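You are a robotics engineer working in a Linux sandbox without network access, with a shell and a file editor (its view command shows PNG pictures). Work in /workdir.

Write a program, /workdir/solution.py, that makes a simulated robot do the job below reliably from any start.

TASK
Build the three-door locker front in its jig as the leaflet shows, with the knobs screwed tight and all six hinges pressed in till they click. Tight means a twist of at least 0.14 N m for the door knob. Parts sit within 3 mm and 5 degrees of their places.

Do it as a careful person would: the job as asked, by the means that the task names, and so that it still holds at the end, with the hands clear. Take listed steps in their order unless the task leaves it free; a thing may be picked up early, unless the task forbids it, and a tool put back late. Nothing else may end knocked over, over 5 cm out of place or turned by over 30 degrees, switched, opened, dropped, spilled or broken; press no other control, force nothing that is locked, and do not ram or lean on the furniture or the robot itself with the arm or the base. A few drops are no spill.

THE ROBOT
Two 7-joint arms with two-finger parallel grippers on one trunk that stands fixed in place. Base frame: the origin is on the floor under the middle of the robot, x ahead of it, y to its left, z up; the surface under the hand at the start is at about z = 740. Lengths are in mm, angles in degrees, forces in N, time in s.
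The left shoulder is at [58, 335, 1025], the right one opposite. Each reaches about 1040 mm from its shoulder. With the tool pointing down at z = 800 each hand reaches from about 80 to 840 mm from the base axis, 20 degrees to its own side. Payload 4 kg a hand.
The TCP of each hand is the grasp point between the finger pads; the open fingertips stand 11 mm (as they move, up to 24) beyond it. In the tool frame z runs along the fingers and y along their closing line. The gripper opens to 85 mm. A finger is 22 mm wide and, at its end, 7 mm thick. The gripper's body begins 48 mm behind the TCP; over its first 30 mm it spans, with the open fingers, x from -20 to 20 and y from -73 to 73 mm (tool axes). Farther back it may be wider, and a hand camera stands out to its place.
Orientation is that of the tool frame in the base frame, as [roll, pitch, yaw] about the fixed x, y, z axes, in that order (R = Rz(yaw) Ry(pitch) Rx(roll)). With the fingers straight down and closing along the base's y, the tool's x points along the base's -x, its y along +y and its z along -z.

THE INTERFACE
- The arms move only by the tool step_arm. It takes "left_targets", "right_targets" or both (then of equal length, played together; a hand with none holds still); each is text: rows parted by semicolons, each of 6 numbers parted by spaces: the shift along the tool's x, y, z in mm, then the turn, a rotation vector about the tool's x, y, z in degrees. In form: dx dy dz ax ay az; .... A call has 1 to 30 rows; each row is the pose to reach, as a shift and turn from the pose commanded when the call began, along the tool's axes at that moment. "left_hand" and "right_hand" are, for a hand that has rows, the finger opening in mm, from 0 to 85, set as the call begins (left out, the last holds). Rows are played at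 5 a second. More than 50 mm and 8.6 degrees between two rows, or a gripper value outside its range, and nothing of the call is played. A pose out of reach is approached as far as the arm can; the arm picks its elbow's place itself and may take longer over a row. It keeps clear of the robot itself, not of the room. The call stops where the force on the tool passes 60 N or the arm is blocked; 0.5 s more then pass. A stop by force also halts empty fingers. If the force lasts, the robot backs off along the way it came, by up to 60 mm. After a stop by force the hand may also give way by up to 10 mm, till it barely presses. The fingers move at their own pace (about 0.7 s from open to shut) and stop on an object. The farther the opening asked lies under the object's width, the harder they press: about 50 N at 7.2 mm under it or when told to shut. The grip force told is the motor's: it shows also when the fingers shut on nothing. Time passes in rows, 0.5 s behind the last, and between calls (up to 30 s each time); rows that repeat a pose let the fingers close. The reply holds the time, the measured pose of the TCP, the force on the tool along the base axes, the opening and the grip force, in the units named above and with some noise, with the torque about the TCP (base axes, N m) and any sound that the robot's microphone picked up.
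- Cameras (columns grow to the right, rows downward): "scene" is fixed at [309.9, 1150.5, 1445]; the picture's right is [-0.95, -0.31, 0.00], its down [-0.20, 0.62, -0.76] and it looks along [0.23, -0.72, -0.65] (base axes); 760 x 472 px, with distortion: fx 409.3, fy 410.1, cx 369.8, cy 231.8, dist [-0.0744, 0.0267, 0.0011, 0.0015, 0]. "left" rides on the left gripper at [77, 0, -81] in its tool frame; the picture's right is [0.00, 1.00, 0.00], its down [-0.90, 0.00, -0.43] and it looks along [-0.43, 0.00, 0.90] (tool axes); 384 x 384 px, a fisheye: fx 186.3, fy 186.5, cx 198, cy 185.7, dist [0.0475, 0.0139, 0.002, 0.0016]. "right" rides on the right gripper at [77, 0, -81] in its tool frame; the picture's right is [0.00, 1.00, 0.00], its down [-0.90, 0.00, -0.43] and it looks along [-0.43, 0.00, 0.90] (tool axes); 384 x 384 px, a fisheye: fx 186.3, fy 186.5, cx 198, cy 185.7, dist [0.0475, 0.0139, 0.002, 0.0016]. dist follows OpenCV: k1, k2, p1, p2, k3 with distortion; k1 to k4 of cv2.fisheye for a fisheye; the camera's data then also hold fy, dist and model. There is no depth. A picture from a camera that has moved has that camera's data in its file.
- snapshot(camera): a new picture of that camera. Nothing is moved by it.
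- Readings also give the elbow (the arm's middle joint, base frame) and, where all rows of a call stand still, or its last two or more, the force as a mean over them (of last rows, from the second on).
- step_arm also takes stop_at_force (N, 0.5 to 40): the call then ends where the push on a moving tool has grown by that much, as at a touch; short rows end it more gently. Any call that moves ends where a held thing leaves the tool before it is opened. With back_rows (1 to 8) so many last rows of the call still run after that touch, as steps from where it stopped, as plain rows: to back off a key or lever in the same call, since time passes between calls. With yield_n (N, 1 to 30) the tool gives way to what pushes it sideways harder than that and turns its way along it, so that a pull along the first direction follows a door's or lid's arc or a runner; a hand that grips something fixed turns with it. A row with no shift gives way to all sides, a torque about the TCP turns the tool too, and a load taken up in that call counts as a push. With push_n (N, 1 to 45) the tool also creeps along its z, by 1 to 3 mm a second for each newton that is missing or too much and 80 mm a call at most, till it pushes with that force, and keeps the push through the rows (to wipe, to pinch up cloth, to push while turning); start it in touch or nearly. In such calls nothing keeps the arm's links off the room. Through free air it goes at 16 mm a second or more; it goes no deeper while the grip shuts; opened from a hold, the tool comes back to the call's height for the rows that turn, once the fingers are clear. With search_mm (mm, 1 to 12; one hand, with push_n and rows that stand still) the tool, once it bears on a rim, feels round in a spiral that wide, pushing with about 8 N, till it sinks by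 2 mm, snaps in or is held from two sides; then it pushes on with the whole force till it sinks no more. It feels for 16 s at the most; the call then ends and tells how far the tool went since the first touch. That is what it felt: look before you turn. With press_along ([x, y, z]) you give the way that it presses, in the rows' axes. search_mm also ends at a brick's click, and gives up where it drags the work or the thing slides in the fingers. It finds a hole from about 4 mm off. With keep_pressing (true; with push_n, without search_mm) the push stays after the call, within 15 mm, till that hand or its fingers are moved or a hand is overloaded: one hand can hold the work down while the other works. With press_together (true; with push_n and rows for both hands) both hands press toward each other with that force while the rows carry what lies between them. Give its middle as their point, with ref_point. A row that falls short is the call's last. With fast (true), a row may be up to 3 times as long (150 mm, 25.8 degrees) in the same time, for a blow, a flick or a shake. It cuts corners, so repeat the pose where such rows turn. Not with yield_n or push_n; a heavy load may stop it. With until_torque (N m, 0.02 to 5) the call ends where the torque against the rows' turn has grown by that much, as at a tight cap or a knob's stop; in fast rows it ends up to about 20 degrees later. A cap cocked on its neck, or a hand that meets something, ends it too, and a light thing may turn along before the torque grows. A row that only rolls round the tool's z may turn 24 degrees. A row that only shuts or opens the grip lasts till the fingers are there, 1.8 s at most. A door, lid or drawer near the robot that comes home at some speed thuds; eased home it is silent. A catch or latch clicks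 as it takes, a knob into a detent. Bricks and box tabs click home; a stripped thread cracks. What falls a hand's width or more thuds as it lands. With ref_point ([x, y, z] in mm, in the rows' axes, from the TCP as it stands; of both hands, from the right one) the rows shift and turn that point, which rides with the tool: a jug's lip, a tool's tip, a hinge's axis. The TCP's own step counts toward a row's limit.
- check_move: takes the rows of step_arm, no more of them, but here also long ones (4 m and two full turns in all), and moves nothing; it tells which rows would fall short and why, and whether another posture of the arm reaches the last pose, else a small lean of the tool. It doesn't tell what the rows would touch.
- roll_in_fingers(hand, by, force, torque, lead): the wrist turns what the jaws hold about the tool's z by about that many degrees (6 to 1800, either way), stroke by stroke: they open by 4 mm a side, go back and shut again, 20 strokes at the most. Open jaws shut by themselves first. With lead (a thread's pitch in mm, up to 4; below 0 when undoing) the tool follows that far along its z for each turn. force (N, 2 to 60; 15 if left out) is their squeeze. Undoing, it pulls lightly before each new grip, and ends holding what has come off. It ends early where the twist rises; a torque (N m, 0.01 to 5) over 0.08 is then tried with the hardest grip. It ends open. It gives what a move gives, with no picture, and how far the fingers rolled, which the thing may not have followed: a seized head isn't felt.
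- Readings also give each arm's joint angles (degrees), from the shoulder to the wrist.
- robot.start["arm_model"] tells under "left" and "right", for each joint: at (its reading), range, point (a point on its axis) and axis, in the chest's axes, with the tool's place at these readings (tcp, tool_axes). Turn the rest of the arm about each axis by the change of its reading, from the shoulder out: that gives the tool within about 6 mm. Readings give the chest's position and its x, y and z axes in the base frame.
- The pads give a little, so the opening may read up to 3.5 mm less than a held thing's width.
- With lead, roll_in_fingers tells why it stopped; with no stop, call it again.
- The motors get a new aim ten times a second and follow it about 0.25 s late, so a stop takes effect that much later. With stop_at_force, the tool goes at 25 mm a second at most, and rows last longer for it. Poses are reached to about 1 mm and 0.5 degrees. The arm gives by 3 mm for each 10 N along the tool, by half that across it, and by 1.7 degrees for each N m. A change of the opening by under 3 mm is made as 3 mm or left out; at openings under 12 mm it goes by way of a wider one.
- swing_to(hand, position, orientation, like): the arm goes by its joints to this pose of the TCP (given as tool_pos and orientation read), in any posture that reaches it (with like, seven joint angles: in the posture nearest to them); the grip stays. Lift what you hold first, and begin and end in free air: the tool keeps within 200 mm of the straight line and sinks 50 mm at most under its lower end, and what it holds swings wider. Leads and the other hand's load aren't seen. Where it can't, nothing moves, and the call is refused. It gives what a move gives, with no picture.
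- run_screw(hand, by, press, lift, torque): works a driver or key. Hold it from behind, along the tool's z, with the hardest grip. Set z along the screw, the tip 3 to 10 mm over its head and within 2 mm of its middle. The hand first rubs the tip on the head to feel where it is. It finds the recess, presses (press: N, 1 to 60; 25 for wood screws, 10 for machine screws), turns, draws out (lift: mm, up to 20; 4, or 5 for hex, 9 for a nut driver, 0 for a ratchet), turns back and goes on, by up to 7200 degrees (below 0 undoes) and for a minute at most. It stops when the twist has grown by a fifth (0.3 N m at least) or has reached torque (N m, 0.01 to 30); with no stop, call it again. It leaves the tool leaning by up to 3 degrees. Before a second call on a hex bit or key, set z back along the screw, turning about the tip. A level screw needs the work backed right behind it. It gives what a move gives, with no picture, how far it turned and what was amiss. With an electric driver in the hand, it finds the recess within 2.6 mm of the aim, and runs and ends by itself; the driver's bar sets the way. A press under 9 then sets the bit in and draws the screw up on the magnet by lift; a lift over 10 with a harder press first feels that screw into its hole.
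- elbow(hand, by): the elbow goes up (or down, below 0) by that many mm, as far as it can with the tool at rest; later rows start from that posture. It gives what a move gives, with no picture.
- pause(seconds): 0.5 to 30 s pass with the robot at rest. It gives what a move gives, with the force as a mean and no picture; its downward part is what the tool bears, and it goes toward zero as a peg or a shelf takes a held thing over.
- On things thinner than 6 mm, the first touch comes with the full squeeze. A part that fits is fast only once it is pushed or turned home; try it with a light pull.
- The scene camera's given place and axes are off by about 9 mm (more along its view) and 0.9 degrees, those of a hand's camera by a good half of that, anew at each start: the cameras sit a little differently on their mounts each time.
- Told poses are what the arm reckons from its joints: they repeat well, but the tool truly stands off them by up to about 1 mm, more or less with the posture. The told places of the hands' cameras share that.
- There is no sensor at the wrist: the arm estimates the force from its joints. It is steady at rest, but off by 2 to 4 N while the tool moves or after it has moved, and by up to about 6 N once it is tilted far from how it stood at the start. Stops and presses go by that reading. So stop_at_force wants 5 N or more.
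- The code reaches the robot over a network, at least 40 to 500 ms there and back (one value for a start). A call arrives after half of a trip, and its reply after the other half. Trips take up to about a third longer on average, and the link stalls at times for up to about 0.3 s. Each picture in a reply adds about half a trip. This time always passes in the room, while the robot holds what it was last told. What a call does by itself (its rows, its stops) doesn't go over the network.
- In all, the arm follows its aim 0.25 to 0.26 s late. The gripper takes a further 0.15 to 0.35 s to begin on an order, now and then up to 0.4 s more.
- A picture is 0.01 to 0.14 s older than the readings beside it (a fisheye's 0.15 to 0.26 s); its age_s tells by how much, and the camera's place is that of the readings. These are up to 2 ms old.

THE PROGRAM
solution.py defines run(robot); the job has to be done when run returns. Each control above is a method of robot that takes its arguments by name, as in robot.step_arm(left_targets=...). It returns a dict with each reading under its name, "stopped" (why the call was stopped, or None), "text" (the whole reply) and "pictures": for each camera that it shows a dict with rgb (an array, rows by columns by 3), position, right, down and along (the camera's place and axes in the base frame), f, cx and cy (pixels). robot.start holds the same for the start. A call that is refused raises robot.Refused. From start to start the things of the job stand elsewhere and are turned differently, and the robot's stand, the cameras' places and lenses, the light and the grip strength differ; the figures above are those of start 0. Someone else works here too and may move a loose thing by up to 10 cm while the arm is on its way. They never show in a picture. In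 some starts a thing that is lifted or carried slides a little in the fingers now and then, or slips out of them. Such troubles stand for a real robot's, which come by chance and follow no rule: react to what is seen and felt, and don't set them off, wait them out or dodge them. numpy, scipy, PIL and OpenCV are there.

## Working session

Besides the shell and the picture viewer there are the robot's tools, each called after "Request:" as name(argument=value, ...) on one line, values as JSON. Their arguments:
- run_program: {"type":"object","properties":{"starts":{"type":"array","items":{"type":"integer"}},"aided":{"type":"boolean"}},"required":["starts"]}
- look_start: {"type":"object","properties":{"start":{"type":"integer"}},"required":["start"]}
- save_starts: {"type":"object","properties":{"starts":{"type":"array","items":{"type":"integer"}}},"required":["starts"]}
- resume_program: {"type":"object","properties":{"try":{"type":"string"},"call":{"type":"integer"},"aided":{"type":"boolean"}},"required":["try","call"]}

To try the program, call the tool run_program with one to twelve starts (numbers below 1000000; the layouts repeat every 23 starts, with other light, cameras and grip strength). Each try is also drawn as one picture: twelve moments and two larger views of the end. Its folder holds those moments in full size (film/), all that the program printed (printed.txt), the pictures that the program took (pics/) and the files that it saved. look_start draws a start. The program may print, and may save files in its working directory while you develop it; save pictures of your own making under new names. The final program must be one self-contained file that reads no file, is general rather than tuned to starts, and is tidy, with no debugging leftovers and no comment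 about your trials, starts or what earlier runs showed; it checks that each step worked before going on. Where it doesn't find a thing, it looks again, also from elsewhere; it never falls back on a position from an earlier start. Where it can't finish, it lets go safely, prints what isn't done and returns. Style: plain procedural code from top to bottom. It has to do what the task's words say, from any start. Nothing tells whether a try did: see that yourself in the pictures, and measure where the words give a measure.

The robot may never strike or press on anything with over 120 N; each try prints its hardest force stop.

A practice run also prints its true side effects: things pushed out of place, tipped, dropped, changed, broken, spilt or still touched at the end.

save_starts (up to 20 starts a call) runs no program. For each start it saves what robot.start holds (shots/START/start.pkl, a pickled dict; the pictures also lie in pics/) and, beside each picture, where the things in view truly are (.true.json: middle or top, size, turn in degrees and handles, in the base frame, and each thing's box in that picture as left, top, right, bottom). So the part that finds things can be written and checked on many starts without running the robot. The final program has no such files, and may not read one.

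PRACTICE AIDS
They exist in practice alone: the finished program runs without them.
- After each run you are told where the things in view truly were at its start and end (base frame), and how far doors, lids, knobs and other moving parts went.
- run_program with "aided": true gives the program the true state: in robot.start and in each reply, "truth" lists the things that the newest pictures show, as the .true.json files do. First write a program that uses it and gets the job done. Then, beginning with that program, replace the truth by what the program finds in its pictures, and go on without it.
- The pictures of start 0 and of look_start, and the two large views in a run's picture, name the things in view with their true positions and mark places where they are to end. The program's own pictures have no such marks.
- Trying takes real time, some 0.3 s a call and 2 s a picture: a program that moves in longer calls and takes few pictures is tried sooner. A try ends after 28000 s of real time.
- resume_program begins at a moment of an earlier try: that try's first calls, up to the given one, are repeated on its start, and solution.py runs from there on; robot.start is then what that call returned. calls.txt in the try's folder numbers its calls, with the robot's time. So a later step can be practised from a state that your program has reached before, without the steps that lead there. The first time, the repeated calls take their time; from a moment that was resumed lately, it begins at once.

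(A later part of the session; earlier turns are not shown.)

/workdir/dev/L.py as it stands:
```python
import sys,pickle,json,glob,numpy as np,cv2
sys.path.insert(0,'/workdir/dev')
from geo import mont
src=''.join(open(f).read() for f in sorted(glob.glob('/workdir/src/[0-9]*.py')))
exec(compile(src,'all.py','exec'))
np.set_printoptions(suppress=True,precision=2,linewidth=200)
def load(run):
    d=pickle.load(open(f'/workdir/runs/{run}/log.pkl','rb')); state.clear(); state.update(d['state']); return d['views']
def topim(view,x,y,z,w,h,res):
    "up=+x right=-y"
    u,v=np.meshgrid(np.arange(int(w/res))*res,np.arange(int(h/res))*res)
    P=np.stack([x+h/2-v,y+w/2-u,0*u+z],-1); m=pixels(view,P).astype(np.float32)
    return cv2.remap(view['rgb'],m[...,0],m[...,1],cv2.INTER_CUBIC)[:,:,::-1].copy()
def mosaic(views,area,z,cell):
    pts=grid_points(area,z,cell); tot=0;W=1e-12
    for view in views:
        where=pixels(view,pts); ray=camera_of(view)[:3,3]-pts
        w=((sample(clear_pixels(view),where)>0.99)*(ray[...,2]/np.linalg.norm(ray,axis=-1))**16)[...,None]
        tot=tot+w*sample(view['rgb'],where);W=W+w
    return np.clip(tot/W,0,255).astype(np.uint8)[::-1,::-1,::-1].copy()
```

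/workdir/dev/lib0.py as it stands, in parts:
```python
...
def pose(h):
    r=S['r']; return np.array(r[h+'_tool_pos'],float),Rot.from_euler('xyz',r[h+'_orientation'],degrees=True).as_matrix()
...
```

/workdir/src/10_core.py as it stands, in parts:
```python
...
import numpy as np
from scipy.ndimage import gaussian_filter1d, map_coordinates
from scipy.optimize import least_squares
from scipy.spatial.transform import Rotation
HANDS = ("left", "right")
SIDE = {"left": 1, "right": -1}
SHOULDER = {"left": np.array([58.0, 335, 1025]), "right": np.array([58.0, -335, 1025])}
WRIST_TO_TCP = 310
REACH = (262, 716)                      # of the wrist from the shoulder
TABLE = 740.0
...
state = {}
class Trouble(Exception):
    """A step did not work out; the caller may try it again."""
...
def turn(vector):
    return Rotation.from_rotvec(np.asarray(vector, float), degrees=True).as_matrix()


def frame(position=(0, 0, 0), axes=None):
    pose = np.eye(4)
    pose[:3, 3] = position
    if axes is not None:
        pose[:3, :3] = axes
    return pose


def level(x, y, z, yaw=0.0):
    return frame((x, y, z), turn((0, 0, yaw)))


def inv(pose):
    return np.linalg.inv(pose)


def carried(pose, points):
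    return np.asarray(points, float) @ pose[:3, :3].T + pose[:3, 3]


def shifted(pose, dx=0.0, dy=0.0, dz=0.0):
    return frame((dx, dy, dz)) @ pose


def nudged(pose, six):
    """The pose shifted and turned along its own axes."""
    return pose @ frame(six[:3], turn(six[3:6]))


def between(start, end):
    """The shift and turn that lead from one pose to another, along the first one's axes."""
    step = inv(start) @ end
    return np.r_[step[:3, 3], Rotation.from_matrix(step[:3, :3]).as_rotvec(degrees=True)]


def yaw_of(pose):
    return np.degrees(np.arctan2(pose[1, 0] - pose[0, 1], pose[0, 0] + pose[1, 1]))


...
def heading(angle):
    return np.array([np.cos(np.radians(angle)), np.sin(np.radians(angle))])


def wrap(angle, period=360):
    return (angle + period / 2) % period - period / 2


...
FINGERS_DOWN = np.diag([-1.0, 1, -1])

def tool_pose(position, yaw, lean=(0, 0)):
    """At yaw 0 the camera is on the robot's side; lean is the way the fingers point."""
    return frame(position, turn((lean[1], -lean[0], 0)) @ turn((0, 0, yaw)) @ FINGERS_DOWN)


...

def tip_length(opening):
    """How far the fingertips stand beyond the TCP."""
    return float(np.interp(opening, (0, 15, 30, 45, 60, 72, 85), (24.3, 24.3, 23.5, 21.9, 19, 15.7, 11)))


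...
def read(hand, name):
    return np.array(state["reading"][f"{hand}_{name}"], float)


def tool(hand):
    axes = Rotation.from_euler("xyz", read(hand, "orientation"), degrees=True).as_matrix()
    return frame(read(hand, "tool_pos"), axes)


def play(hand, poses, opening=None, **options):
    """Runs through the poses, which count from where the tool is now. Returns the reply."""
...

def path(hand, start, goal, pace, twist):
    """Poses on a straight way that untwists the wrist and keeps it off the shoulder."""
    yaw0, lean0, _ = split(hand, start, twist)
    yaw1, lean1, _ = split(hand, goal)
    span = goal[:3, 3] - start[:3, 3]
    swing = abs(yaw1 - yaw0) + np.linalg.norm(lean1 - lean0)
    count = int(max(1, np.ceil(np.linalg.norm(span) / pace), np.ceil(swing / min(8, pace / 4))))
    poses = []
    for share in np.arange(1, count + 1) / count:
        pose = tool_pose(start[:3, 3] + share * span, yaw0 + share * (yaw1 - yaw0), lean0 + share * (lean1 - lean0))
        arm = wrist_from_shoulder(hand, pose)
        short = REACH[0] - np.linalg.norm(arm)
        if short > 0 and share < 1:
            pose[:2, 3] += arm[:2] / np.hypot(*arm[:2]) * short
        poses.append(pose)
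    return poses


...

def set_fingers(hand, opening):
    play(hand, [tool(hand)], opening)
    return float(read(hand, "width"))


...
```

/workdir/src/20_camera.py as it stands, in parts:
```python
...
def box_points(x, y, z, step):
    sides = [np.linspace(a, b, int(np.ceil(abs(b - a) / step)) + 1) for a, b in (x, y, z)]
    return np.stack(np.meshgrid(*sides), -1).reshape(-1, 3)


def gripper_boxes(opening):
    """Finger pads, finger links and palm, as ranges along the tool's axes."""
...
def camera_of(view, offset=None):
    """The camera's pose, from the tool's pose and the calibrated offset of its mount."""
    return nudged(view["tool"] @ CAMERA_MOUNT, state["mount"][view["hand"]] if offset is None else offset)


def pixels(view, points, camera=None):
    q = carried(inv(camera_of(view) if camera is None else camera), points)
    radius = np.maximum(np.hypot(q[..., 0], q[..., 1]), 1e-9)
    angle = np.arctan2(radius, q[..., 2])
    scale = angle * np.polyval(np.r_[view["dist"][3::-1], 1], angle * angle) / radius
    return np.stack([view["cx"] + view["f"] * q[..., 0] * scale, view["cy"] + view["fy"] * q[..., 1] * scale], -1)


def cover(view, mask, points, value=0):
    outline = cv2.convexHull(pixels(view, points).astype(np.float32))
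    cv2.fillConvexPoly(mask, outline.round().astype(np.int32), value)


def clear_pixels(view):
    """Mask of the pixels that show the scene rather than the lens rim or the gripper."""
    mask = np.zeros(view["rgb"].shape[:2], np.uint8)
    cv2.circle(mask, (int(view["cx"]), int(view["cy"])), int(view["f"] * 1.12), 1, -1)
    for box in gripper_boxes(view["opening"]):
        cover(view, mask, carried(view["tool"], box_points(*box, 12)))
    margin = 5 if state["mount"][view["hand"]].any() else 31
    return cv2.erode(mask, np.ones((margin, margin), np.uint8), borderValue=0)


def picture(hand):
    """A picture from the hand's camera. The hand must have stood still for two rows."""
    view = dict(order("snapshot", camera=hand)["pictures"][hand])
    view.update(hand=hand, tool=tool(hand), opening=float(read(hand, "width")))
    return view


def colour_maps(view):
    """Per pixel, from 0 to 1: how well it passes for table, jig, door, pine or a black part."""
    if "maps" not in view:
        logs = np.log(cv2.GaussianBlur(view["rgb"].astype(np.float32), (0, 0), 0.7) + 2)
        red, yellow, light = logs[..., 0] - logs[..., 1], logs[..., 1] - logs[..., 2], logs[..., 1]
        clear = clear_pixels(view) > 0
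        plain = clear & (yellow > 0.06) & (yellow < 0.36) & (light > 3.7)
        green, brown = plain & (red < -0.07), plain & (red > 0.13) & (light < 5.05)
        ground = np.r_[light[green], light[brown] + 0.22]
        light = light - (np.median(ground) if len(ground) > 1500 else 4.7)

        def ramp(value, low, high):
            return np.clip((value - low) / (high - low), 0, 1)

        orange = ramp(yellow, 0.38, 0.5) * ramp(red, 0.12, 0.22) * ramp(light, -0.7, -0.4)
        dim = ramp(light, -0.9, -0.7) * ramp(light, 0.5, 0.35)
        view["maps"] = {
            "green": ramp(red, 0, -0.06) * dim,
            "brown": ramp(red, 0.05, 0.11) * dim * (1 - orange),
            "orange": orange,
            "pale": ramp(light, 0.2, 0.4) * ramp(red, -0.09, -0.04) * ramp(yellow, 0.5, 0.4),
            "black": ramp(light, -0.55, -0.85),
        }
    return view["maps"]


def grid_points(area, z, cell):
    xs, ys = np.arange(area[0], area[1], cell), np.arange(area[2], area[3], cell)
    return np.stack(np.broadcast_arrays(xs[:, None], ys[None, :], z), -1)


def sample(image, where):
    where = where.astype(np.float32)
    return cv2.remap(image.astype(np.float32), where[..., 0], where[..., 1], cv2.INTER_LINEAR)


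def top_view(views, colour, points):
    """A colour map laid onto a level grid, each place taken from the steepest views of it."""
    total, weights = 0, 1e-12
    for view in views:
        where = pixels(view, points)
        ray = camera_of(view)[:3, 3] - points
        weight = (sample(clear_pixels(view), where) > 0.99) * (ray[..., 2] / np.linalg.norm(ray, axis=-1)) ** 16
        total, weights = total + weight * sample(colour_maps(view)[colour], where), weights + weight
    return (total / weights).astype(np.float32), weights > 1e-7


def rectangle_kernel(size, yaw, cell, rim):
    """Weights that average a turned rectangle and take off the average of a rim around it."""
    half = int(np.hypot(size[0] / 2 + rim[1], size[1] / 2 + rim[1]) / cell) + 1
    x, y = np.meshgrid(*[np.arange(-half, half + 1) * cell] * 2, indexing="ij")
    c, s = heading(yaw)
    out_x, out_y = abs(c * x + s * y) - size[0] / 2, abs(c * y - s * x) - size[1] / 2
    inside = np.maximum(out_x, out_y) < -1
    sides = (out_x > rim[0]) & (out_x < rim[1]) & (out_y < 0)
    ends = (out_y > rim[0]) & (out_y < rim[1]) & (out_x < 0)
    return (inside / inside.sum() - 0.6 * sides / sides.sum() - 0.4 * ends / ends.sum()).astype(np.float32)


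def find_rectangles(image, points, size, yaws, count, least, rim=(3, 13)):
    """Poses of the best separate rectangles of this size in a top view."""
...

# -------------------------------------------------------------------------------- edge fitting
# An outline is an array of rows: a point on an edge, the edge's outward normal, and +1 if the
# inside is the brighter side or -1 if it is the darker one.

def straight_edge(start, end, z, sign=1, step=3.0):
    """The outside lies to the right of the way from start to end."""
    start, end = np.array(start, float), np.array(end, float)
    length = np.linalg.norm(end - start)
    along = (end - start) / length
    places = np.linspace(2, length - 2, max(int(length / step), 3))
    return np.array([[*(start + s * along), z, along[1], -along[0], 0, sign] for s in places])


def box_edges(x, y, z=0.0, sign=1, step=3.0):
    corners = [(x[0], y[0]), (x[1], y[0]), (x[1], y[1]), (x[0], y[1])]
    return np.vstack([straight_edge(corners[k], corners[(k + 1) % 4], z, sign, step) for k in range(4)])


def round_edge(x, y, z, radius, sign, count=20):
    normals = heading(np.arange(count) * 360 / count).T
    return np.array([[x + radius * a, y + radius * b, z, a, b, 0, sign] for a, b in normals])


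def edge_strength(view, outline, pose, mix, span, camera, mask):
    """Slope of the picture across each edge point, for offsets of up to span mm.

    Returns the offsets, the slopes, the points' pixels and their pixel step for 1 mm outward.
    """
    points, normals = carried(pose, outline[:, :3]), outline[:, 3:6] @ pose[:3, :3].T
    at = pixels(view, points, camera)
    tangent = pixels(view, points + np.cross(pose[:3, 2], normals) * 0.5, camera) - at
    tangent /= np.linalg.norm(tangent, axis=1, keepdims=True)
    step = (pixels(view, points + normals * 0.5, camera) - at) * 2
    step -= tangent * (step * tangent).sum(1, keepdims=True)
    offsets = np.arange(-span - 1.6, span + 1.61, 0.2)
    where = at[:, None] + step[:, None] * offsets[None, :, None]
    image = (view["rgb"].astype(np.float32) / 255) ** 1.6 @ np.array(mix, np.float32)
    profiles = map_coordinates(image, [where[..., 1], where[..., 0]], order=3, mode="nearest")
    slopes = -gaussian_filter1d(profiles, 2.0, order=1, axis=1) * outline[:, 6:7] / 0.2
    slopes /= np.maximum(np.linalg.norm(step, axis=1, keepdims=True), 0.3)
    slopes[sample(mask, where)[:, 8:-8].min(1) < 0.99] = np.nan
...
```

View /workdir/m.png

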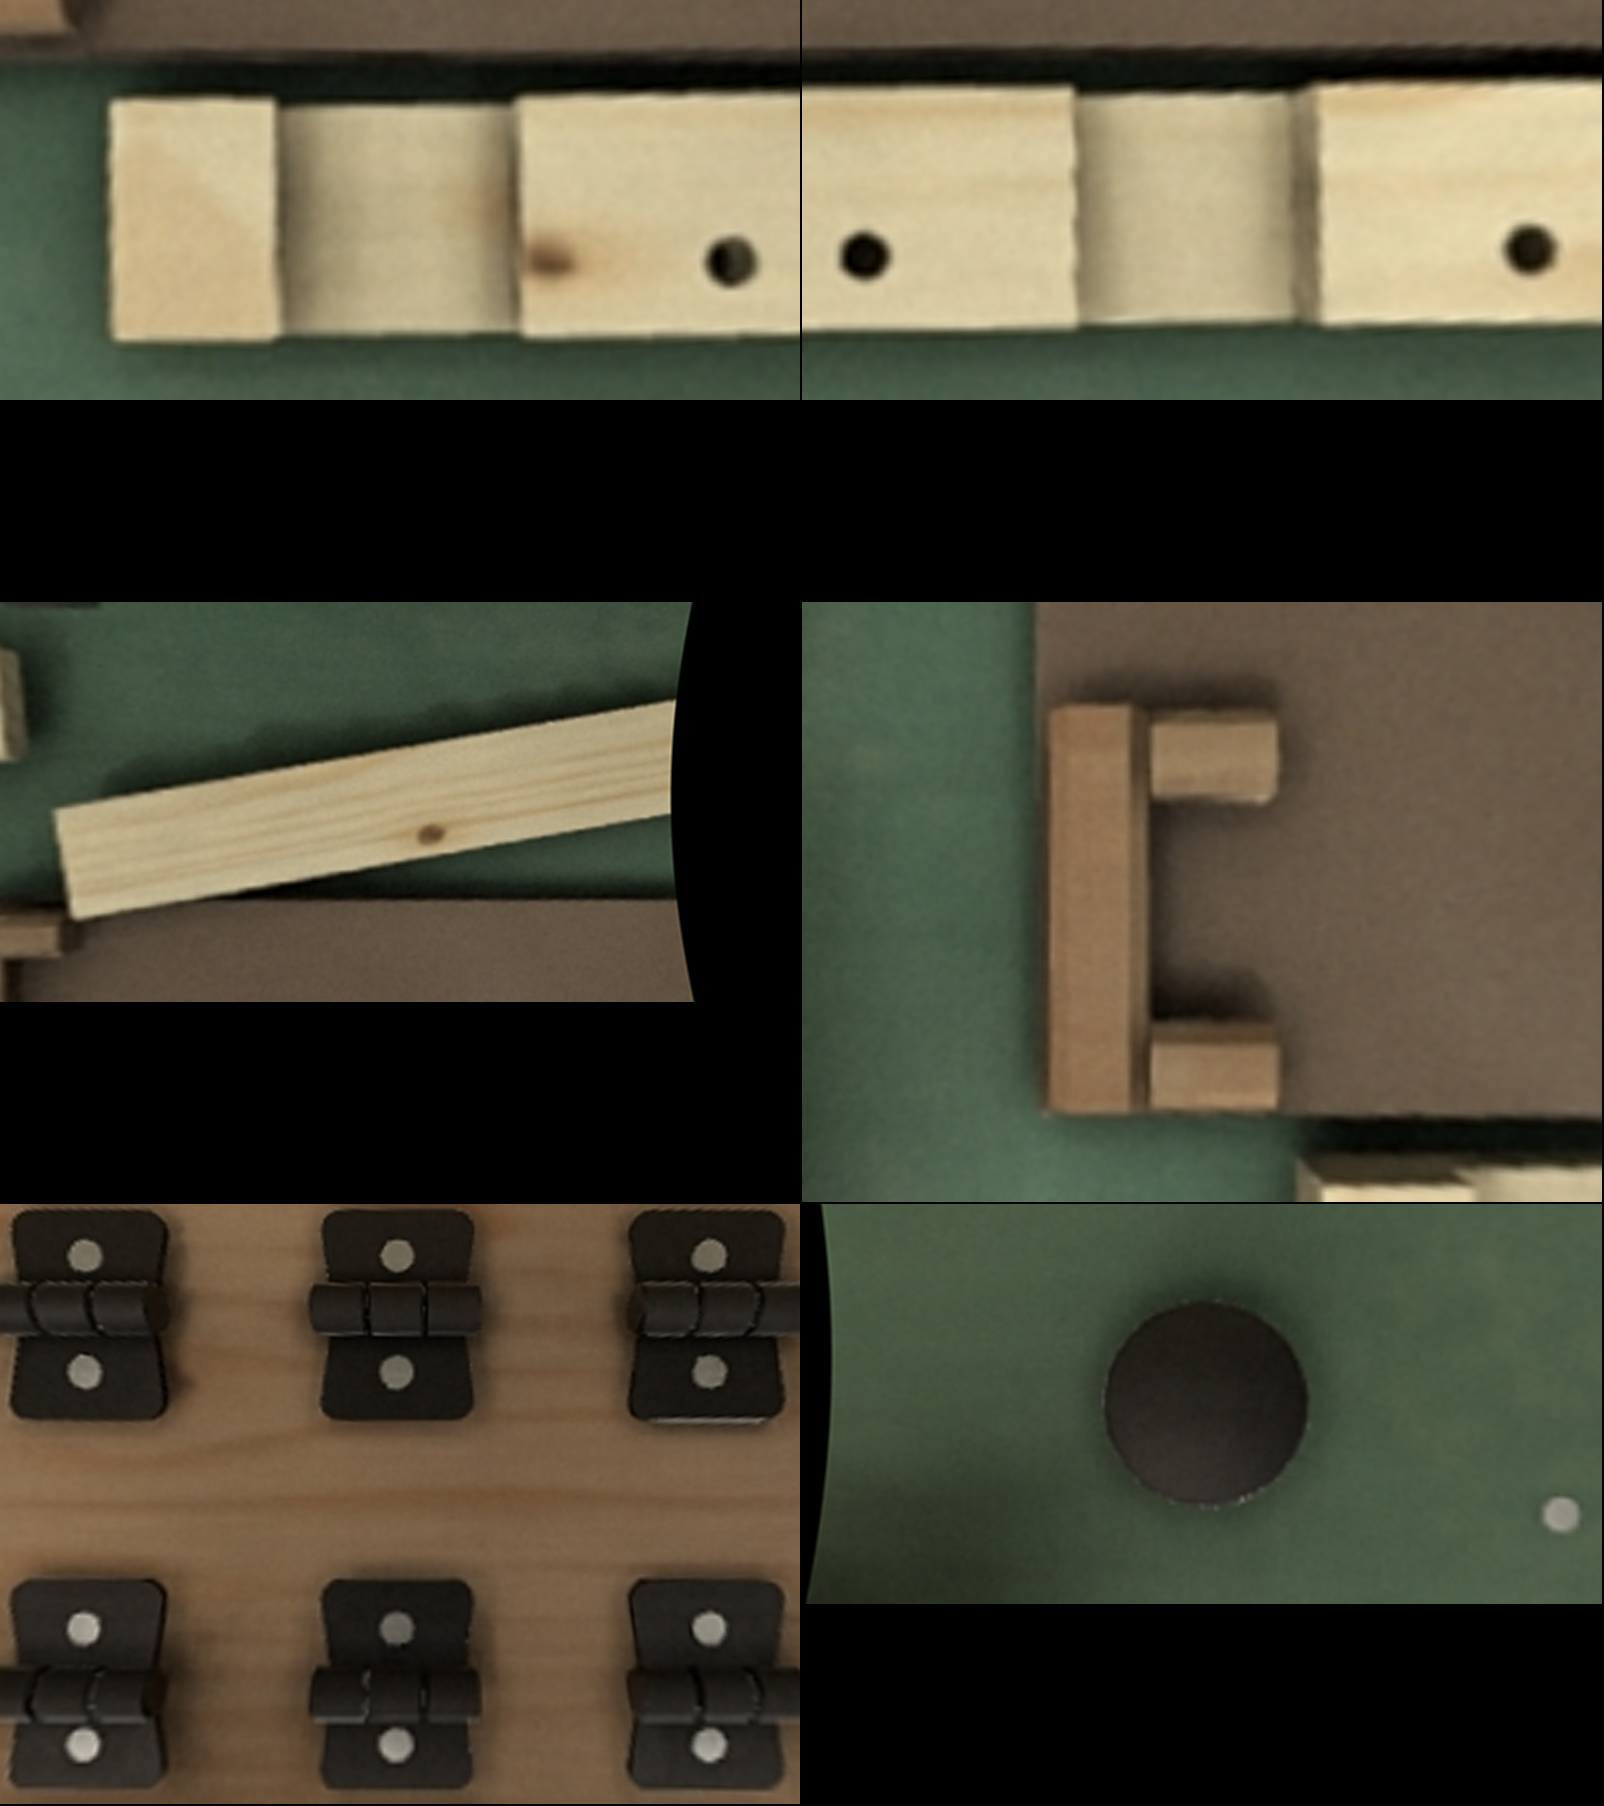

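```bash
cd /workdir; python3 - <<'E'
import re
s=open('src/10_core.py').read()
a=s.index('def tool_pose'); b=s.index('def tip_length')
s=s[:a]+'''def tool_pose(position, yaw, pitch=0.0, roll=0.0):
    """At yaw 0 the camera is on the robot's side; pitch points the fingers to the camera's side."""
    return frame(position, turn((0, 0, yaw)) @ turn((roll, pitch, 0)) @ FINGERS_DOWN)


def wrist_from_shoulder(hand, pose):
    return pose[:3, 3] - WRIST_TO_TCP * pose[:3, 2] - SHOULDER[hand]


def wrist_twist(hand, pose, near=180):
    """The wrist's twist, which runs from 0 to 360 between its stops, and the yaw that goes with it."""
    arm = wrist_from_shoulder(hand, pose)
    bearing = np.degrees(np.arctan2(arm[1], arm[0]))
    twist = near + wrap(SIDE[hand] * (yaw_of(pose[:3, :3] @ FINGERS_DOWN) - bearing) - near)
    return twist, bearing + SIDE[hand] * twist


def tool_angles(hand, pose, near=180):
    yaw = wrist_twist(hand, pose, near)[1]
    roll, pitch, _ = Rotation.from_matrix(turn((0, 0, -yaw)) @ pose[:3, :3] @ FINGERS_DOWN).as_rotvec(degrees=True)
    return np.array([yaw, pitch, roll])


def reaches(hand, pose, spare=0):
    arm = wrist_from_shoulder(hand, pose)
    return (REACH[0] + spare <= np.linalg.norm(arm) <= REACH[1] - spare and arm[0] > 60
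            and abs(wrist_twist(hand, pose)[0] - 180) <= 155 - spare)


def within_reach(hand, pose):
    """The pose, shifted level toward or away from the shoulder as far as the reach demands."""
    arm = wrist_from_shoulder(hand, pose)
    wanted = np.clip(np.linalg.norm(arm), REACH[0] + 1, REACH[1] - 1)
    return shifted(pose, *(arm[:2] * (np.sqrt(max(wanted ** 2 - arm[2] ** 2, 1)) / np.hypot(*arm[:2]) - 1)))


'''+s[b:]
a=s.index('def path('); b=s.index('def set_fingers')
s=s[:a]+'''def path(hand, goals, pace):
    """Poses on straight ways from goal to goal that keep the wrist between its stops."""
    poses, start = [], tool(hand)
    angles = tool_angles(hand, start, 180 - read(hand, "joint angles")[6])
    for goal in goals:
        span, swing = goal[:3, 3] - start[:3, 3], tool_angles(hand, goal) - angles
        count = int(max(1, np.ceil(np.linalg.norm(span) / pace), np.ceil(np.linalg.norm(swing) / min(8, pace / 4))))
        poses += [within_reach(hand, tool_pose(start[:3, 3] + share * span, *(angles + share * swing)))
                  for share in np.arange(1, count) / count] + [goal]
        start, angles = goal, angles + swing
    return poses


def move(hand, *goals, opening=None, pace=40, hold=0):
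    """Goes through free air by way of the goals; raises Trouble if the tool does not get there."""
    poses = path(hand, goals, pace) + [goals[-1]] * hold
    while poses:
        count = len(poses) if len(poses) <= 30 else 24
        turned = [np.linalg.norm(between(tool(hand), p)[3:]) > 165 for p in poses[:count]]
        count = turned.index(True) if any(turned) else count
        reply = play(hand, poses[:count], opening)
        miss = between(tool(hand), poses[count - 1])
        if reply["stopped"] or np.linalg.norm(miss[:3]) > 8 or np.linalg.norm(miss[3:]) > 4:
            raise Trouble(f"the {hand} hand was stopped on its way ({reply['stopped']})")
        poses, opening = poses[count:], None


'''+s[b:]
open('src/10_core.py','w').write(s)

s=open('src/20_camera.py').read()
a=s.index('def clear_pixels'); b=s.index('def picture')
s=s[:a]+'''def clear_pixels(view):
    """Mask of the pixels that show the scene rather than the lens rim, the gripper or its load."""
    calibrated = state["mount"][view["hand"]].any()
    if view.get("masked") != (calibrated, len(view["hidden"])):
        mask = np.zeros(view["rgb"].shape[:2], np.uint8)
        cv2.circle(mask, (int(view["cx"]), int(view["cy"])), int(view["f"] * 1.12), 1, -1)
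        for points in view["hidden"]:
            outline = cv2.convexHull(pixels(view, points).astype(np.float32))
            cv2.fillConvexPoly(mask, outline.round().astype(np.int32), 0)
        margin = np.ones((5, 5) if calibrated else (31, 31), np.uint8)
        view.update(mask=cv2.erode(mask, margin, borderValue=0), masked=(calibrated, len(view["hidden"])))
    return view["mask"]


'''+s[b:]
a=s.index('def cover('); b=s.index('def clear_pixels'); s=s[:a]+s[b:]
s=s.replace('''    view.update(hand=hand, tool=tool(hand), opening=float(read(hand, "width")))
''','''    hidden = [carried(tool(hand), box_points(*box, 12)) for box in gripper_boxes(float(read(hand, "width")))]
    view.update(hand=hand, tool=tool(hand), hidden=hidden)
''')
a=s.index('def top_view'); b=s.index('def rectangle_kernel')
s=s[:a]+'''def top_view(views, colours, points):
    """Colour maps added up on a level grid, each place taken from the steepest views of it."""
    total, weights = 0, 1e-12
    for view in views:
        where = pixels(view, points)
        ray = camera_of(view)[:3, 3] - points
        weight = (sample(clear_pixels(view), where) > 0.99) * (ray[..., 2] / np.linalg.norm(ray, axis=-1)) ** 16
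        total = total + weight * sample(sum(colour_maps(view)[colour] for colour in colours), where)
        weights = weights + weight
    return np.minimum(total / weights, 1).astype(np.float32)


'''+s[b:]
a=s.index('# -------------------------------------------------------------------------------- edge fitting')
s=s[:a]+'''# -------------------------------------------------------------------------------- edge fitting
# An outline is an array of rows: a point on an edge, the edge's outward normal, +1 if the inside
# is the brighter side or -1 if it is the darker one, and a group (along y, along x, or round).

def straight_edge(start, end, sign=1):
    """The outside lies to the right of the way from start to end."""
    start, end = np.array(start, float), np.array(end, float)
    length = np.linalg.norm(end - start)
    dx, dy = (end - start) / length
    places = np.linspace(2, length - 2, max(int(length / 3), 4))
    return np.array([[start[0] + s * dx, start[1] + s * dy, 0, dy, -dx, 0, sign, round(abs(dx))] for s in places])


def box_edges(x, y, sign=1):
    corners = [(x[0], y[0]), (x[1], y[0]), (x[1], y[1]), (x[0], y[1])]
    return np.vstack([straight_edge(corners[k], corners[(k + 1) % 4], sign) for k in range(4)])


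def round_edges(centres, radius, sign, count=12):
    normals = heading(np.arange(count) * 360 / count).T
    return np.array([[x + radius * a, y + radius * b, 0, a, b, 0, sign, 2] for x, y in centres for a, b in normals])


def edges_toward(outline, eye):
    """Leaves out the straight edges whose side face the eye sees, as their place is ambiguous."""
    return outline[(outline[:, 7] == 2) | (((outline[:, :3] - eye) * outline[:, 3:6]).sum(1) > -3)]


def edge_slopes(view, shape, outline, pose, span, camera):
    """Slope of the picture across each edge point, for offsets of up to span mm.

    Returns the offsets, the slopes, the points' pixels and their pixel step for 1 mm outward.
    """
    points, normals = carried(pose, outline[:, :3]), outline[:, 3:6] @ pose[:3, :3].T
    at = pixels(view, points, camera)
    tangent = pixels(view, points + np.cross(pose[:3, 2], normals) * 0.5, camera) - at
    tangent /= np.linalg.norm(tangent, axis=1, keepdims=True)
    step = (pixels(view, points + normals * 0.5, camera) - at) * 2
    step -= tangent * (step * tangent).sum(1, keepdims=True)
    offsets = np.arange(-span - 1.6, span + 1.61, 0.2)
    where = at[:, None] + step[:, None] * offsets[None, :, None]
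    if shape["mix"] not in view:
        view[shape["mix"]] = spline_filter((view["rgb"] / 255) ** 1.6 @ shape["mix"] / exposure(view), mode="nearest")
    profiles = map_coordinates(view[shape["mix"]], [where[..., 1], where[..., 0]], mode="nearest", prefilter=False)
    slopes = -gaussian_filter1d(profiles, 2.0, order=1, axis=1) * outline[:, 6:7] / 0.2
    slopes /= np.maximum(np.linalg.norm(step, axis=1, keepdims=True), 0.3)
    slopes[sample(clear_pixels(view), where)[:, 8:-8].min(1) < 0.99] = np.nan
    return offsets[7:-7], slopes[:, 7:-7], at, step


def edge_points(view, shape, pose, span, camera):
    """The outline's rows that are in sight, those that are found, their pixels and normals."""
    eye = carried(inv(pose), camera[:3, 3])
    outline = edges_toward(shape["outline"], eye)
    outline = outline[np.hypot(*(outline[:, :2] - eye[:2]).T) < 1.9 * eye[2]]
    if not len(outline):
        return outline, outline, np.zeros((0, 2)), np.zeros((0, 2))
    offsets, slopes, at, step = edge_slopes(view, shape, outline, pose, span, camera)
    in_sight = ~np.isnan(slopes[:, 0])
    slopes = np.nan_to_num(slopes)
    peak = 1 + np.argmax(slopes[:, 1:-1] * np.exp(-0.5 * (offsets[1:-1] / span) ** 2), 1)
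    rows = np.arange(len(outline))
    for _ in range(3):
        rising = np.sign(slopes[rows, peak + 1] - slopes[rows, peak - 1]).astype(int)
        peak = np.clip(peak + rising * (slopes[rows, peak + rising] > slopes[rows, peak]), 1, len(offsets) - 2)
    a, b, c = slopes[rows, peak - 1], slopes[rows, peak], slopes[rows, peak + 1]
    found = in_sight & (b > shape["faint"]) & (b >= a) & (b >= c)
    offset = offsets[peak] + 0.1 * (a - c) / np.minimum(a - 2 * b + c, -1e-9)
    normal = step / np.linalg.norm(step, axis=1, keepdims=True)
    return outline[in_sight], outline[found], (at + step * offset[:, None])[found], normal[found]


def fit(views, shape, pose, spread, spans=(7, 3.5, 2, 1.5), pivot=np.eye(4), mount=False):
    """Fits a shape's outline to the views.

    spread holds how far the pose may be off along and about the axes of the pivot, a frame on the
    part (0 where it is certain). Returns the pose and the share of the outline in sight that
    agrees with it, in the worst of its groups. With mount, the camera is calibrated on the way.
    """
    hand = views[0]["hand"]
    spread = np.r_[spread, 0.3, (10, 10, 10, 1.5, 1.5, 1.5) if mount else np.zeros(6)]
    free = spread > 0
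    values = np.zeros(13)

    def unpack(trial):
        full = np.zeros(13)
        full[free] = trial
        cameras = [camera_of(view, state["mount"][hand] + full[7:] if mount else None) for view in views]
        return nudged(pose @ pivot, full) @ inv(pivot), full[6], cameras

    def errors(trial):
        placed, swell, cameras = unpack(trial)
        return np.concatenate([((pixels(view, carried(placed, rows[:, :3]), camera) - at) * normal).sum(1)
                               + swell * rows[:, 6] for view, camera, (_, rows, at, normal) in zip(views, cameras, seen)])

    def residuals(trial):
        error = errors(trial) / max(0.5, span / 4)
        return np.r_[np.sign(error) * np.sqrt(np.log1p(error ** 2)), trial / spread[free]]

    for span in spans:
        placed, _, cameras = unpack(values[free])
        seen = [edge_points(view, shape, placed, span, camera) for view, camera in zip(views, cameras)]
        if sum(len(found[1]) for found in seen) < 8:
            return pose, 0.0
        values[free] = least_squares(residuals, values[free], x_scale=spread[free], max_nfev=15, ftol=1e-4).x
    in_sight, found = (np.concatenate([rows[k][:, 7] for rows in seen]) for k in (0, 1))
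    agreeing = found[abs(errors(values[free])) < 0.8]
    shares = [(agreeing == group).sum() / (in_sight == group).sum() for group in range(3) if (in_sight == group).sum() > 5]
    if mount:
        state["mount"][hand] = state["mount"][hand] + values[7:]
    return unpack(values[free])[0], float(min(shares, default=0))
'''
a=s.index('def colour_maps'); b=s.index('def grid_points')
s=s[:a]+'''def log_colours(view):
    logs = np.log(cv2.GaussianBlur(view["rgb"].astype(np.float32), (0, 0), 0.7) + 2)
    return logs[..., 0] - logs[..., 1], logs[..., 1] - logs[..., 2], logs[..., 1]


def ground_light(view):
    """The logarithm of the bench's brightness in this picture."""
    if "ground" not in view:
        red, yellow, light = log_colours(view)
        plain = (clear_pixels(view) > 0) & (yellow > 0.06) & (yellow < 0.36) & (light > 3.7)
        ground = np.r_[light[plain & (red < -0.07)], light[plain & (red > 0.13) & (light < 5.05)] + 0.22]
        view["ground"] = np.median(ground) if len(ground) > 1500 else 4.7
    return view["ground"]


def exposure(view):
    return np.exp(1.6 * (ground_light(view) - 4.7))


def ramp(value, low, high):
    return np.clip((value - low) / (high - low), 0, 1)


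def colour_maps(view):
    """Per pixel, from 0 to 1: how well it passes for bench, jig, door, pine or a black part."""
    if "maps" not in view:
        red, yellow, light = log_colours(view)
        light = light - ground_light(view)
        orange = ramp(yellow, 0.38, 0.5) * ramp(red, 0.12, 0.22) * ramp(light, -0.7, -0.4)
        dim = ramp(light, -0.9, -0.7) * ramp(light, 0.5, 0.35)
        view["maps"] = {
            "green": ramp(red, 0, -0.06) * dim,
            "brown": ramp(red, 0.05, 0.11) * dim * (1 - orange),
            "orange": orange,
            "pale": ramp(light, 0.2, 0.4) * ramp(red, -0.09, -0.04) * ramp(yellow, 0.5, 0.4),
            "black": ramp(light, -0.5, -0.8) * ramp(red, -0.13, -0.05),
        }
    return view["maps"]


'''+s[b:]
open('src/20_camera.py','w').write(s)
s=open('src/10_core.py').read().replace('gaussian_filter1d, map_coordinates','gaussian_filter1d, map_coordinates, spline_filter').replace('import least_squares','import least_squares, linear_sum_assignment')
open('src/10_core.py','w').write(s)
E
cat > src/30_shapes.py <<'E'


# --------------------------------------------------------------------------------------- parts

BOARD = TABLE + 12                      # top of the jig's board
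FRAME_TOP = BOARD + 18
BLOCK_TOP, TRAY_TOP = TABLE + 22, TABLE + 14
BENCH = (-288, 462, -685, 685)          # the bench top around the jig's middle
RAIL_X = 93                             # the rails' middles, to both sides of the jig's middle
NOTCHES = (-294, -98, 98, 294)
BAYS = (-196, 0, 196)
HINGE_Y = (-48, 48)                     # from a door's middle
RAIL_HOLE_X, DOOR_HOLE_X, STUD_X = -7, 62.7, -45.5

RAIL_ENDS = np.r_[-337, [y + side for y in NOTCHES for side in (-18.3, 18.3)], 337].reshape(-1, 2)
RAIL_EDGES = np.vstack([box_edges((-18, 18), y) for y in RAIL_ENDS])
RAIL_HOLES = round_edges([(RAIL_HOLE_X, bay + y) for bay in BAYS for y in HINGE_Y], 3.8, -1)
DOOR_EDGES = box_edges((-73.5, 73.5), (-78.5, 78.5))
DOOR_HOLES = round_edges([(DOOR_HOLE_X, y) for y in HINGE_Y], 3.8, -1)
JIG_EDGES = box_edges((-125, 125), (-353, 353))
HINGE_EDGES = box_edges((-21, 21), (-15, 15), -1)

# depth and rise reach from a part's frame down to its foot and up to its top; turns are the yaws
# at which it fits alike; mix weighs red, green and blue so that its edges stand out.
PINE = dict(colour="pale", mix=(0.5, 0.3, 0.2), faint=0.015, depth=18, rise=0)
BLACK = dict(colour="black", mix=(0.2, 0.6, 0.2), faint=0.006)
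SHAPES = {
    "door": dict(colour="orange", mix=(1, 0, -0.6), faint=0.012, depth=18, rise=0, size=(147, 157), count=3,
                 turns=(0,), outline=np.vstack([DOOR_EDGES, DOOR_HOLES])),
    "drilled rail": dict(PINE, size=(36, 674), count=1, turns=(0,), outline=np.vstack([RAIL_EDGES, RAIL_HOLES])),
    "plain rail": dict(PINE, size=(36, 674), count=1, turns=(0, 180), outline=RAIL_EDGES),
    "stile": dict(PINE, size=(36, 222), count=4, turns=(0, 180), outline=box_edges((-18, 18), (-111, 111))),
    "hinge": dict(BLACK, depth=11, rise=8, size=(42, 32), count=6, turns=(0, 180), outline=np.vstack([
        HINGE_EDGES[(abs(HINGE_EDGES[:, 0]) > 9) & (np.hypot(*HINGE_EDGES[:, :2].T) < 23.5)],
        round_edges([(-11.5, 0), (11.5, 0)], 3.5, 1)])),
    "knob": dict(BLACK, depth=20, rise=6, size=(30, 30), count=3, turns=range(0, 360, 30),
                 outline=round_edges([(0, 0)], 15, -1, 36)),
}
JIG = dict(mix=(1, -1, 0), faint=0.003, size=(250, 706),
           outline=JIG_EDGES[(abs(JIG_EDGES[:, 1]) < 300) | (abs(JIG_EDGES[:, 0]) < 55)])
BARE_DOOR = dict(SHAPES["door"], outline=DOOR_EDGES)
E
cat >> dev/L.py <<'E'
def load(run):
    d=pickle.load(open(f'/workdir/runs/{run}/log.pkl','rb')); state.clear(); state.update(d['state'])
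    for v in d['views']:
        if 'hidden' not in v: v['hidden']=[carried(v['tool'], box_points(*box, 12)) for box in gripper_boxes(v['opening'])]
    return d['views']
def truth(s):
    seen={}
    for n in range(s%23,130,23):
        for f in glob.glob(f'/workdir/shots/{n}/pics/*.true.json'):
            for t in json.load(open(f))['things']:
                if not any(k[0]==t['name'] and np.hypot(k[1][0]-t['centre'][0],k[1][1]-t['centre'][1])<5 for k in seen): seen[(t['name'],tuple(t['centre']))]=t
    return list(seen.values())
def jig_of(s):
    d=min([t['centre'] for t in truth(s) if t['name']=='locker door'],key=lambda c:c[1]); return level(round(d[0]+10,-1),round(d[1]+478,-1),BOARD)
def draw(view,shape,pose,scale=3,im=None,col=(0,255,255)):
    if im is None:
        im=cv2.resize(view['rgb'][:,:,::-1],None,fx=scale,fy=scale,interpolation=cv2.INTER_CUBIC)
        m=cv2.resize(clear_pixels(view),None,fx=scale,fy=scale,interpolation=cv2.INTER_NEAREST); cv2.drawContours(im,cv2.findContours(m,cv2.RETR_LIST,cv2.CHAIN_APPROX_NONE)[0],-1,(255,0,0),1)
    if shape is not None:
        for p in pixels(view,carried(pose,shape['outline'][:,:3])): cv2.circle(im,tuple(int(round(v)) for v in (p+0.5)*scale-0.5),1,col,-1)
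    return im
E
python3 - <<'E'
exec(open('/workdir/dev/L.py').read())
import time
for s in range(23): print(s,jig_of(s)[:2,3],end='; ')
print()
for s in range(12):
    V=load(f'010_start{s}'); m0=dict(state['mount'])
    sv=[v for v in V if 'calib' not in v['stack']]
    t=time.time()
    pts=grid_points((150,1100,-600,1100),BOARD,4)
    im=top_view(sv,['brown'],pts)
    j=find_rectangles(im,pts,JIG['size'],range(-30,31,2),1,0.4)[0]
    p,q=fit([v for v in sv if v['hand']=='left'],JIG,j,(8,8,0,0,0,3))
    print(s,between(jig_of(s),j)[[0,1,5]],between(jig_of(s),p)[[0,1,5]],round(q,2),round(time.time()-t,1),end=' | ')
    for h in HANDS:
        cv=[v for v in V if 'calib' in v['stack'] and v['hand']==h]
        d=jig_of(s)@(level(-170,478,28,2) if h=='left' else level(-10,-478,28,2))
        state['mount'][h]=np.zeros(6)
        p,q=fit(cv,BARE_DOOR,shifted(d,5,5),(20,20,10,5,5,5),spans=(16,8,3,1.5),mount=True)
        print(between(d,p),round(q,2),end=' ')
    print()
E
```

```text
0 [550. 260.]; 1 [500. 310.]; 2 [600. 310.]; 3 [550. 260.]; 4 [600. 160.]; 5 [500. 210.]; 6 [600. 360.]; 7 [600. 260.]; 8 [550. 310.]; 9 [500. 260.]; 10 [600. 310.]; 11 [600. 260.]; 12 [550. 160.]; 13 [600. 260.]; 14 [550. 210.]; 15 [550. 310.]; 16 [600. 210.]; 17 [650. 160.]; 18 [550. 260.]; 19 [550. 260.]; 20 [500. 210.]; 21 [550. 260.]; 22 [500. 160.]; 
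0 [0. 0. 0.] [-2.58  3.12  0.16] 0.36 0.4 | [-0.66  0.74 -1.47  0.07  0.42 -0.07] 0.88 [ 0.81  0.22 -0.28 -0.03 -0.27 -0.07] 1.0 
1 [ 2. -2.  0.] [ 0.21  1.91 -0.01] 0.34 0.4 | [ 0.15  0.21 -0.54 -0.15 -0.05  0.03] 1.0 [ 0.39 -0.23 -0.02 -0.1  -0.09 -0.02] 1.0 
2 [ 2. -2.  0.] [-1.04  1.47  0.  ] 0.26 0.4 | [ 0.03  0.33 -1.02 -0.27 -0.16  0.07] 1.0 [-0.26  0.24 -0.17  0.04 -0.1   0.07] 0.94 
3 [0. 0. 0.] [-0.92  1.07  0.14] 0.38 0.4 | [-0.56 -0.18 -0.58 -0.09  0.06  0.16] 1.0 [-0.23 -0.   -0.29 -0.04  0.02 -0.01] 1.0 
4 [2. 0. 0.] [-1.15 -0.13  0.01] 0.49 0.4 | [-0.03  0.14 -0.22 -0.    0.01  0.09] 1.0 [-0.28  0.42 -0.22  0.   -0.24  0.13] 1.0 
5 [ 2. -2.  0.] [ 1.12 -2.71  0.09] 0.3 0.4 | [ 0.13 -0.26 -0.04 -0.07  0.03 -0.06] 1.0 [ 0.02 -0.19 -0.32  0.05 -0.05 -0.03] 1.0 
6 [2. 0. 0.] [1.78 2.82 0.17] 0.21 0.3 | [-0.97  0.58 -1.13 -0.18 -0.18  0.28] 1.0 [-0.26  0.28 -0.98 -0.09  0.07  0.05] 0.99 
7 [2. 0. 0.] [-1.98  0.25 -0.2 ] 0.37 0.3 | [-0.48  0.28 -0.49 -0.23 -0.01 -0.07] 1.0 [ 0.23  0.23 -0.31 -0.07 -0.02 -0.1 ] 1.0 
8 [ 4. -2.  0.] [-0.23  3.03  0.16] 0.31 0.3 | [-0.93  0.47 -0.4  -0.16  0.02  0.14] 1.0 [ 0.09 -0.16 -0.36  0.02 -0.06  0.03] 1.0 
9 [2. 0. 0.] [ 1.37 -0.59  0.08] 0.27 0.3 | [-0.35  0.32 -0.69 -0.19  0.03  0.04] 1.0 [ 0.23 -0.03 -0.18 -0.04 -0.21 -0.08] 1.0 
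10 [-2. -2.  0.] [-2.1   1.   -0.13] 0.27 0.3 | [ 0.11 -0.03 -1.   -0.27 -0.08 -0.05] 1.0 [-0.6   0.11 -0.19 -0.08 -0.01  0.13] 0.99 
11 [2. 0. 0.] [-1.42  1.86  0.08] 0.33 0.4 | [-0.34  0.64 -1.63  0.01 -0.11  0.06] 1.0 [ 0.44  0.5  -0.3   0.03 -0.    0.09] 1.0 
```

```bash
cd /workdir; python3 - <<'E'
exec(open('/workdir/dev/L.py').read())
for s in (0,2,6,9):
    V=load(f'010_start{s}'); J=jig_of(s)
    for v in V:
        cam=camera_of(v); eye=carried(inv(J),cam[:3,3])
        if abs(eye[1])>300: continue
        ins,rows,at,n=edge_points(v,JIG,J,7,cam)
        off,sl,at0,step=edge_slopes(v,JIG,rows,J,7,cam)
        e=((at-at0)*n).sum(1)/np.linalg.norm(step,axis=1)
        print(s,eye.round(),[(k,m.sum(),np.percentile(e[m],[20,50,80]).round(1).tolist(),round(float(np.median(np.nanmax(sl[m],1))),3)) for k,m in (('+x',rows[:,3]>.5),('-x',rows[:,3]<-.5),('+y',rows[:,4]>.5),('-y',rows[:,4]<-.5)) if m.sum()])
V=load('010_start0'); J=jig_of(0); v=[v for v in V if 'calib' not in v['stack']][-1]
cv2.imwrite('m.png',draw(v,JIG,J,4)[:1100])
E
```

```text
0 [204.  -7. 395.] [('+y', np.int64(11), [2.1, 3.5, 4.0], 0.034), ('-y', np.int64(15), [-2.8, -2.2, -1.3], 0.037)]
0 [-25. -25. 376.] [('+x', np.int64(191), [-2.3, -1.6, -0.9], 0.029), ('-x', np.int64(191), [2.5, 3.4, 4.4], 0.021), ('+y', np.int64(32), [0.0, 1.6, 2.3], 0.029), ('-y', np.int64(21), [-4.5, -4.1, -3.2], 0.035)]
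2 [152. -58. 393.] [('+y', np.int64(20), [-2.9, -1.4, -0.0], 0.028), ('-y', np.int64(34), [-0.6, 1.2, 2.0], 0.035)]
2 [-78. -77. 377.] [('+x', np.int64(65), [-0.7, 0.1, 1.1], 0.03), ('-x', np.int64(193), [1.5, 2.3, 2.9], 0.027), ('+y', np.int64(16), [-2.9, -1.5, -0.4], 0.029), ('-y', np.int64(36), [-1.5, -0.1, 0.8], 0.029)]
6 [ 94. 279. 371.] [('+x', np.int64(168), [2.2, 2.6, 3.1], 0.041), ('-x', np.int64(153), [-1.4, -0.6, 0.1], 0.048), ('+y', np.int64(35), [2.5, 2.9, 3.3], 0.042)]
6 [ 153. -111.  369.] [('-x', np.int64(139), [-1.3, -0.2, 0.9], 0.044), ('+y', np.int64(33), [-1.2, -0.7, -0.2], 0.033), ('-y', np.int64(31), [-2.1, -1.6, -1.1], 0.039)]
6 [ -82. -129.  355.] [('+x', np.int64(1), [0.0, 0.0, 0.0], 0.036), ('-x', np.int64(188), [1.8, 2.3, 3.1], 0.042), ('-y', np.int64(37), [-2.7, -2.4, -2.0], 0.038)]
9 [245. -10. 380.] [('+y', np.int64(7), [0.9, 1.6, 2.0], 0.032), ('-y', np.int64(4), [1.3, 2.0, 2.6], 0.029)]
9 [ 12. -29. 365.] [('+x', np.int64(188), [-0.1, 1.5, 2.6], 0.024), ('-x', np.int64(198), [-0.5, 0.7, 1.8], 0.021), ('+y', np.int64(30), [-3.4, -2.0, 0.1], 0.028), ('-y', np.int64(35), [-0.8, 0.1, 1.3], 0.025)]
```

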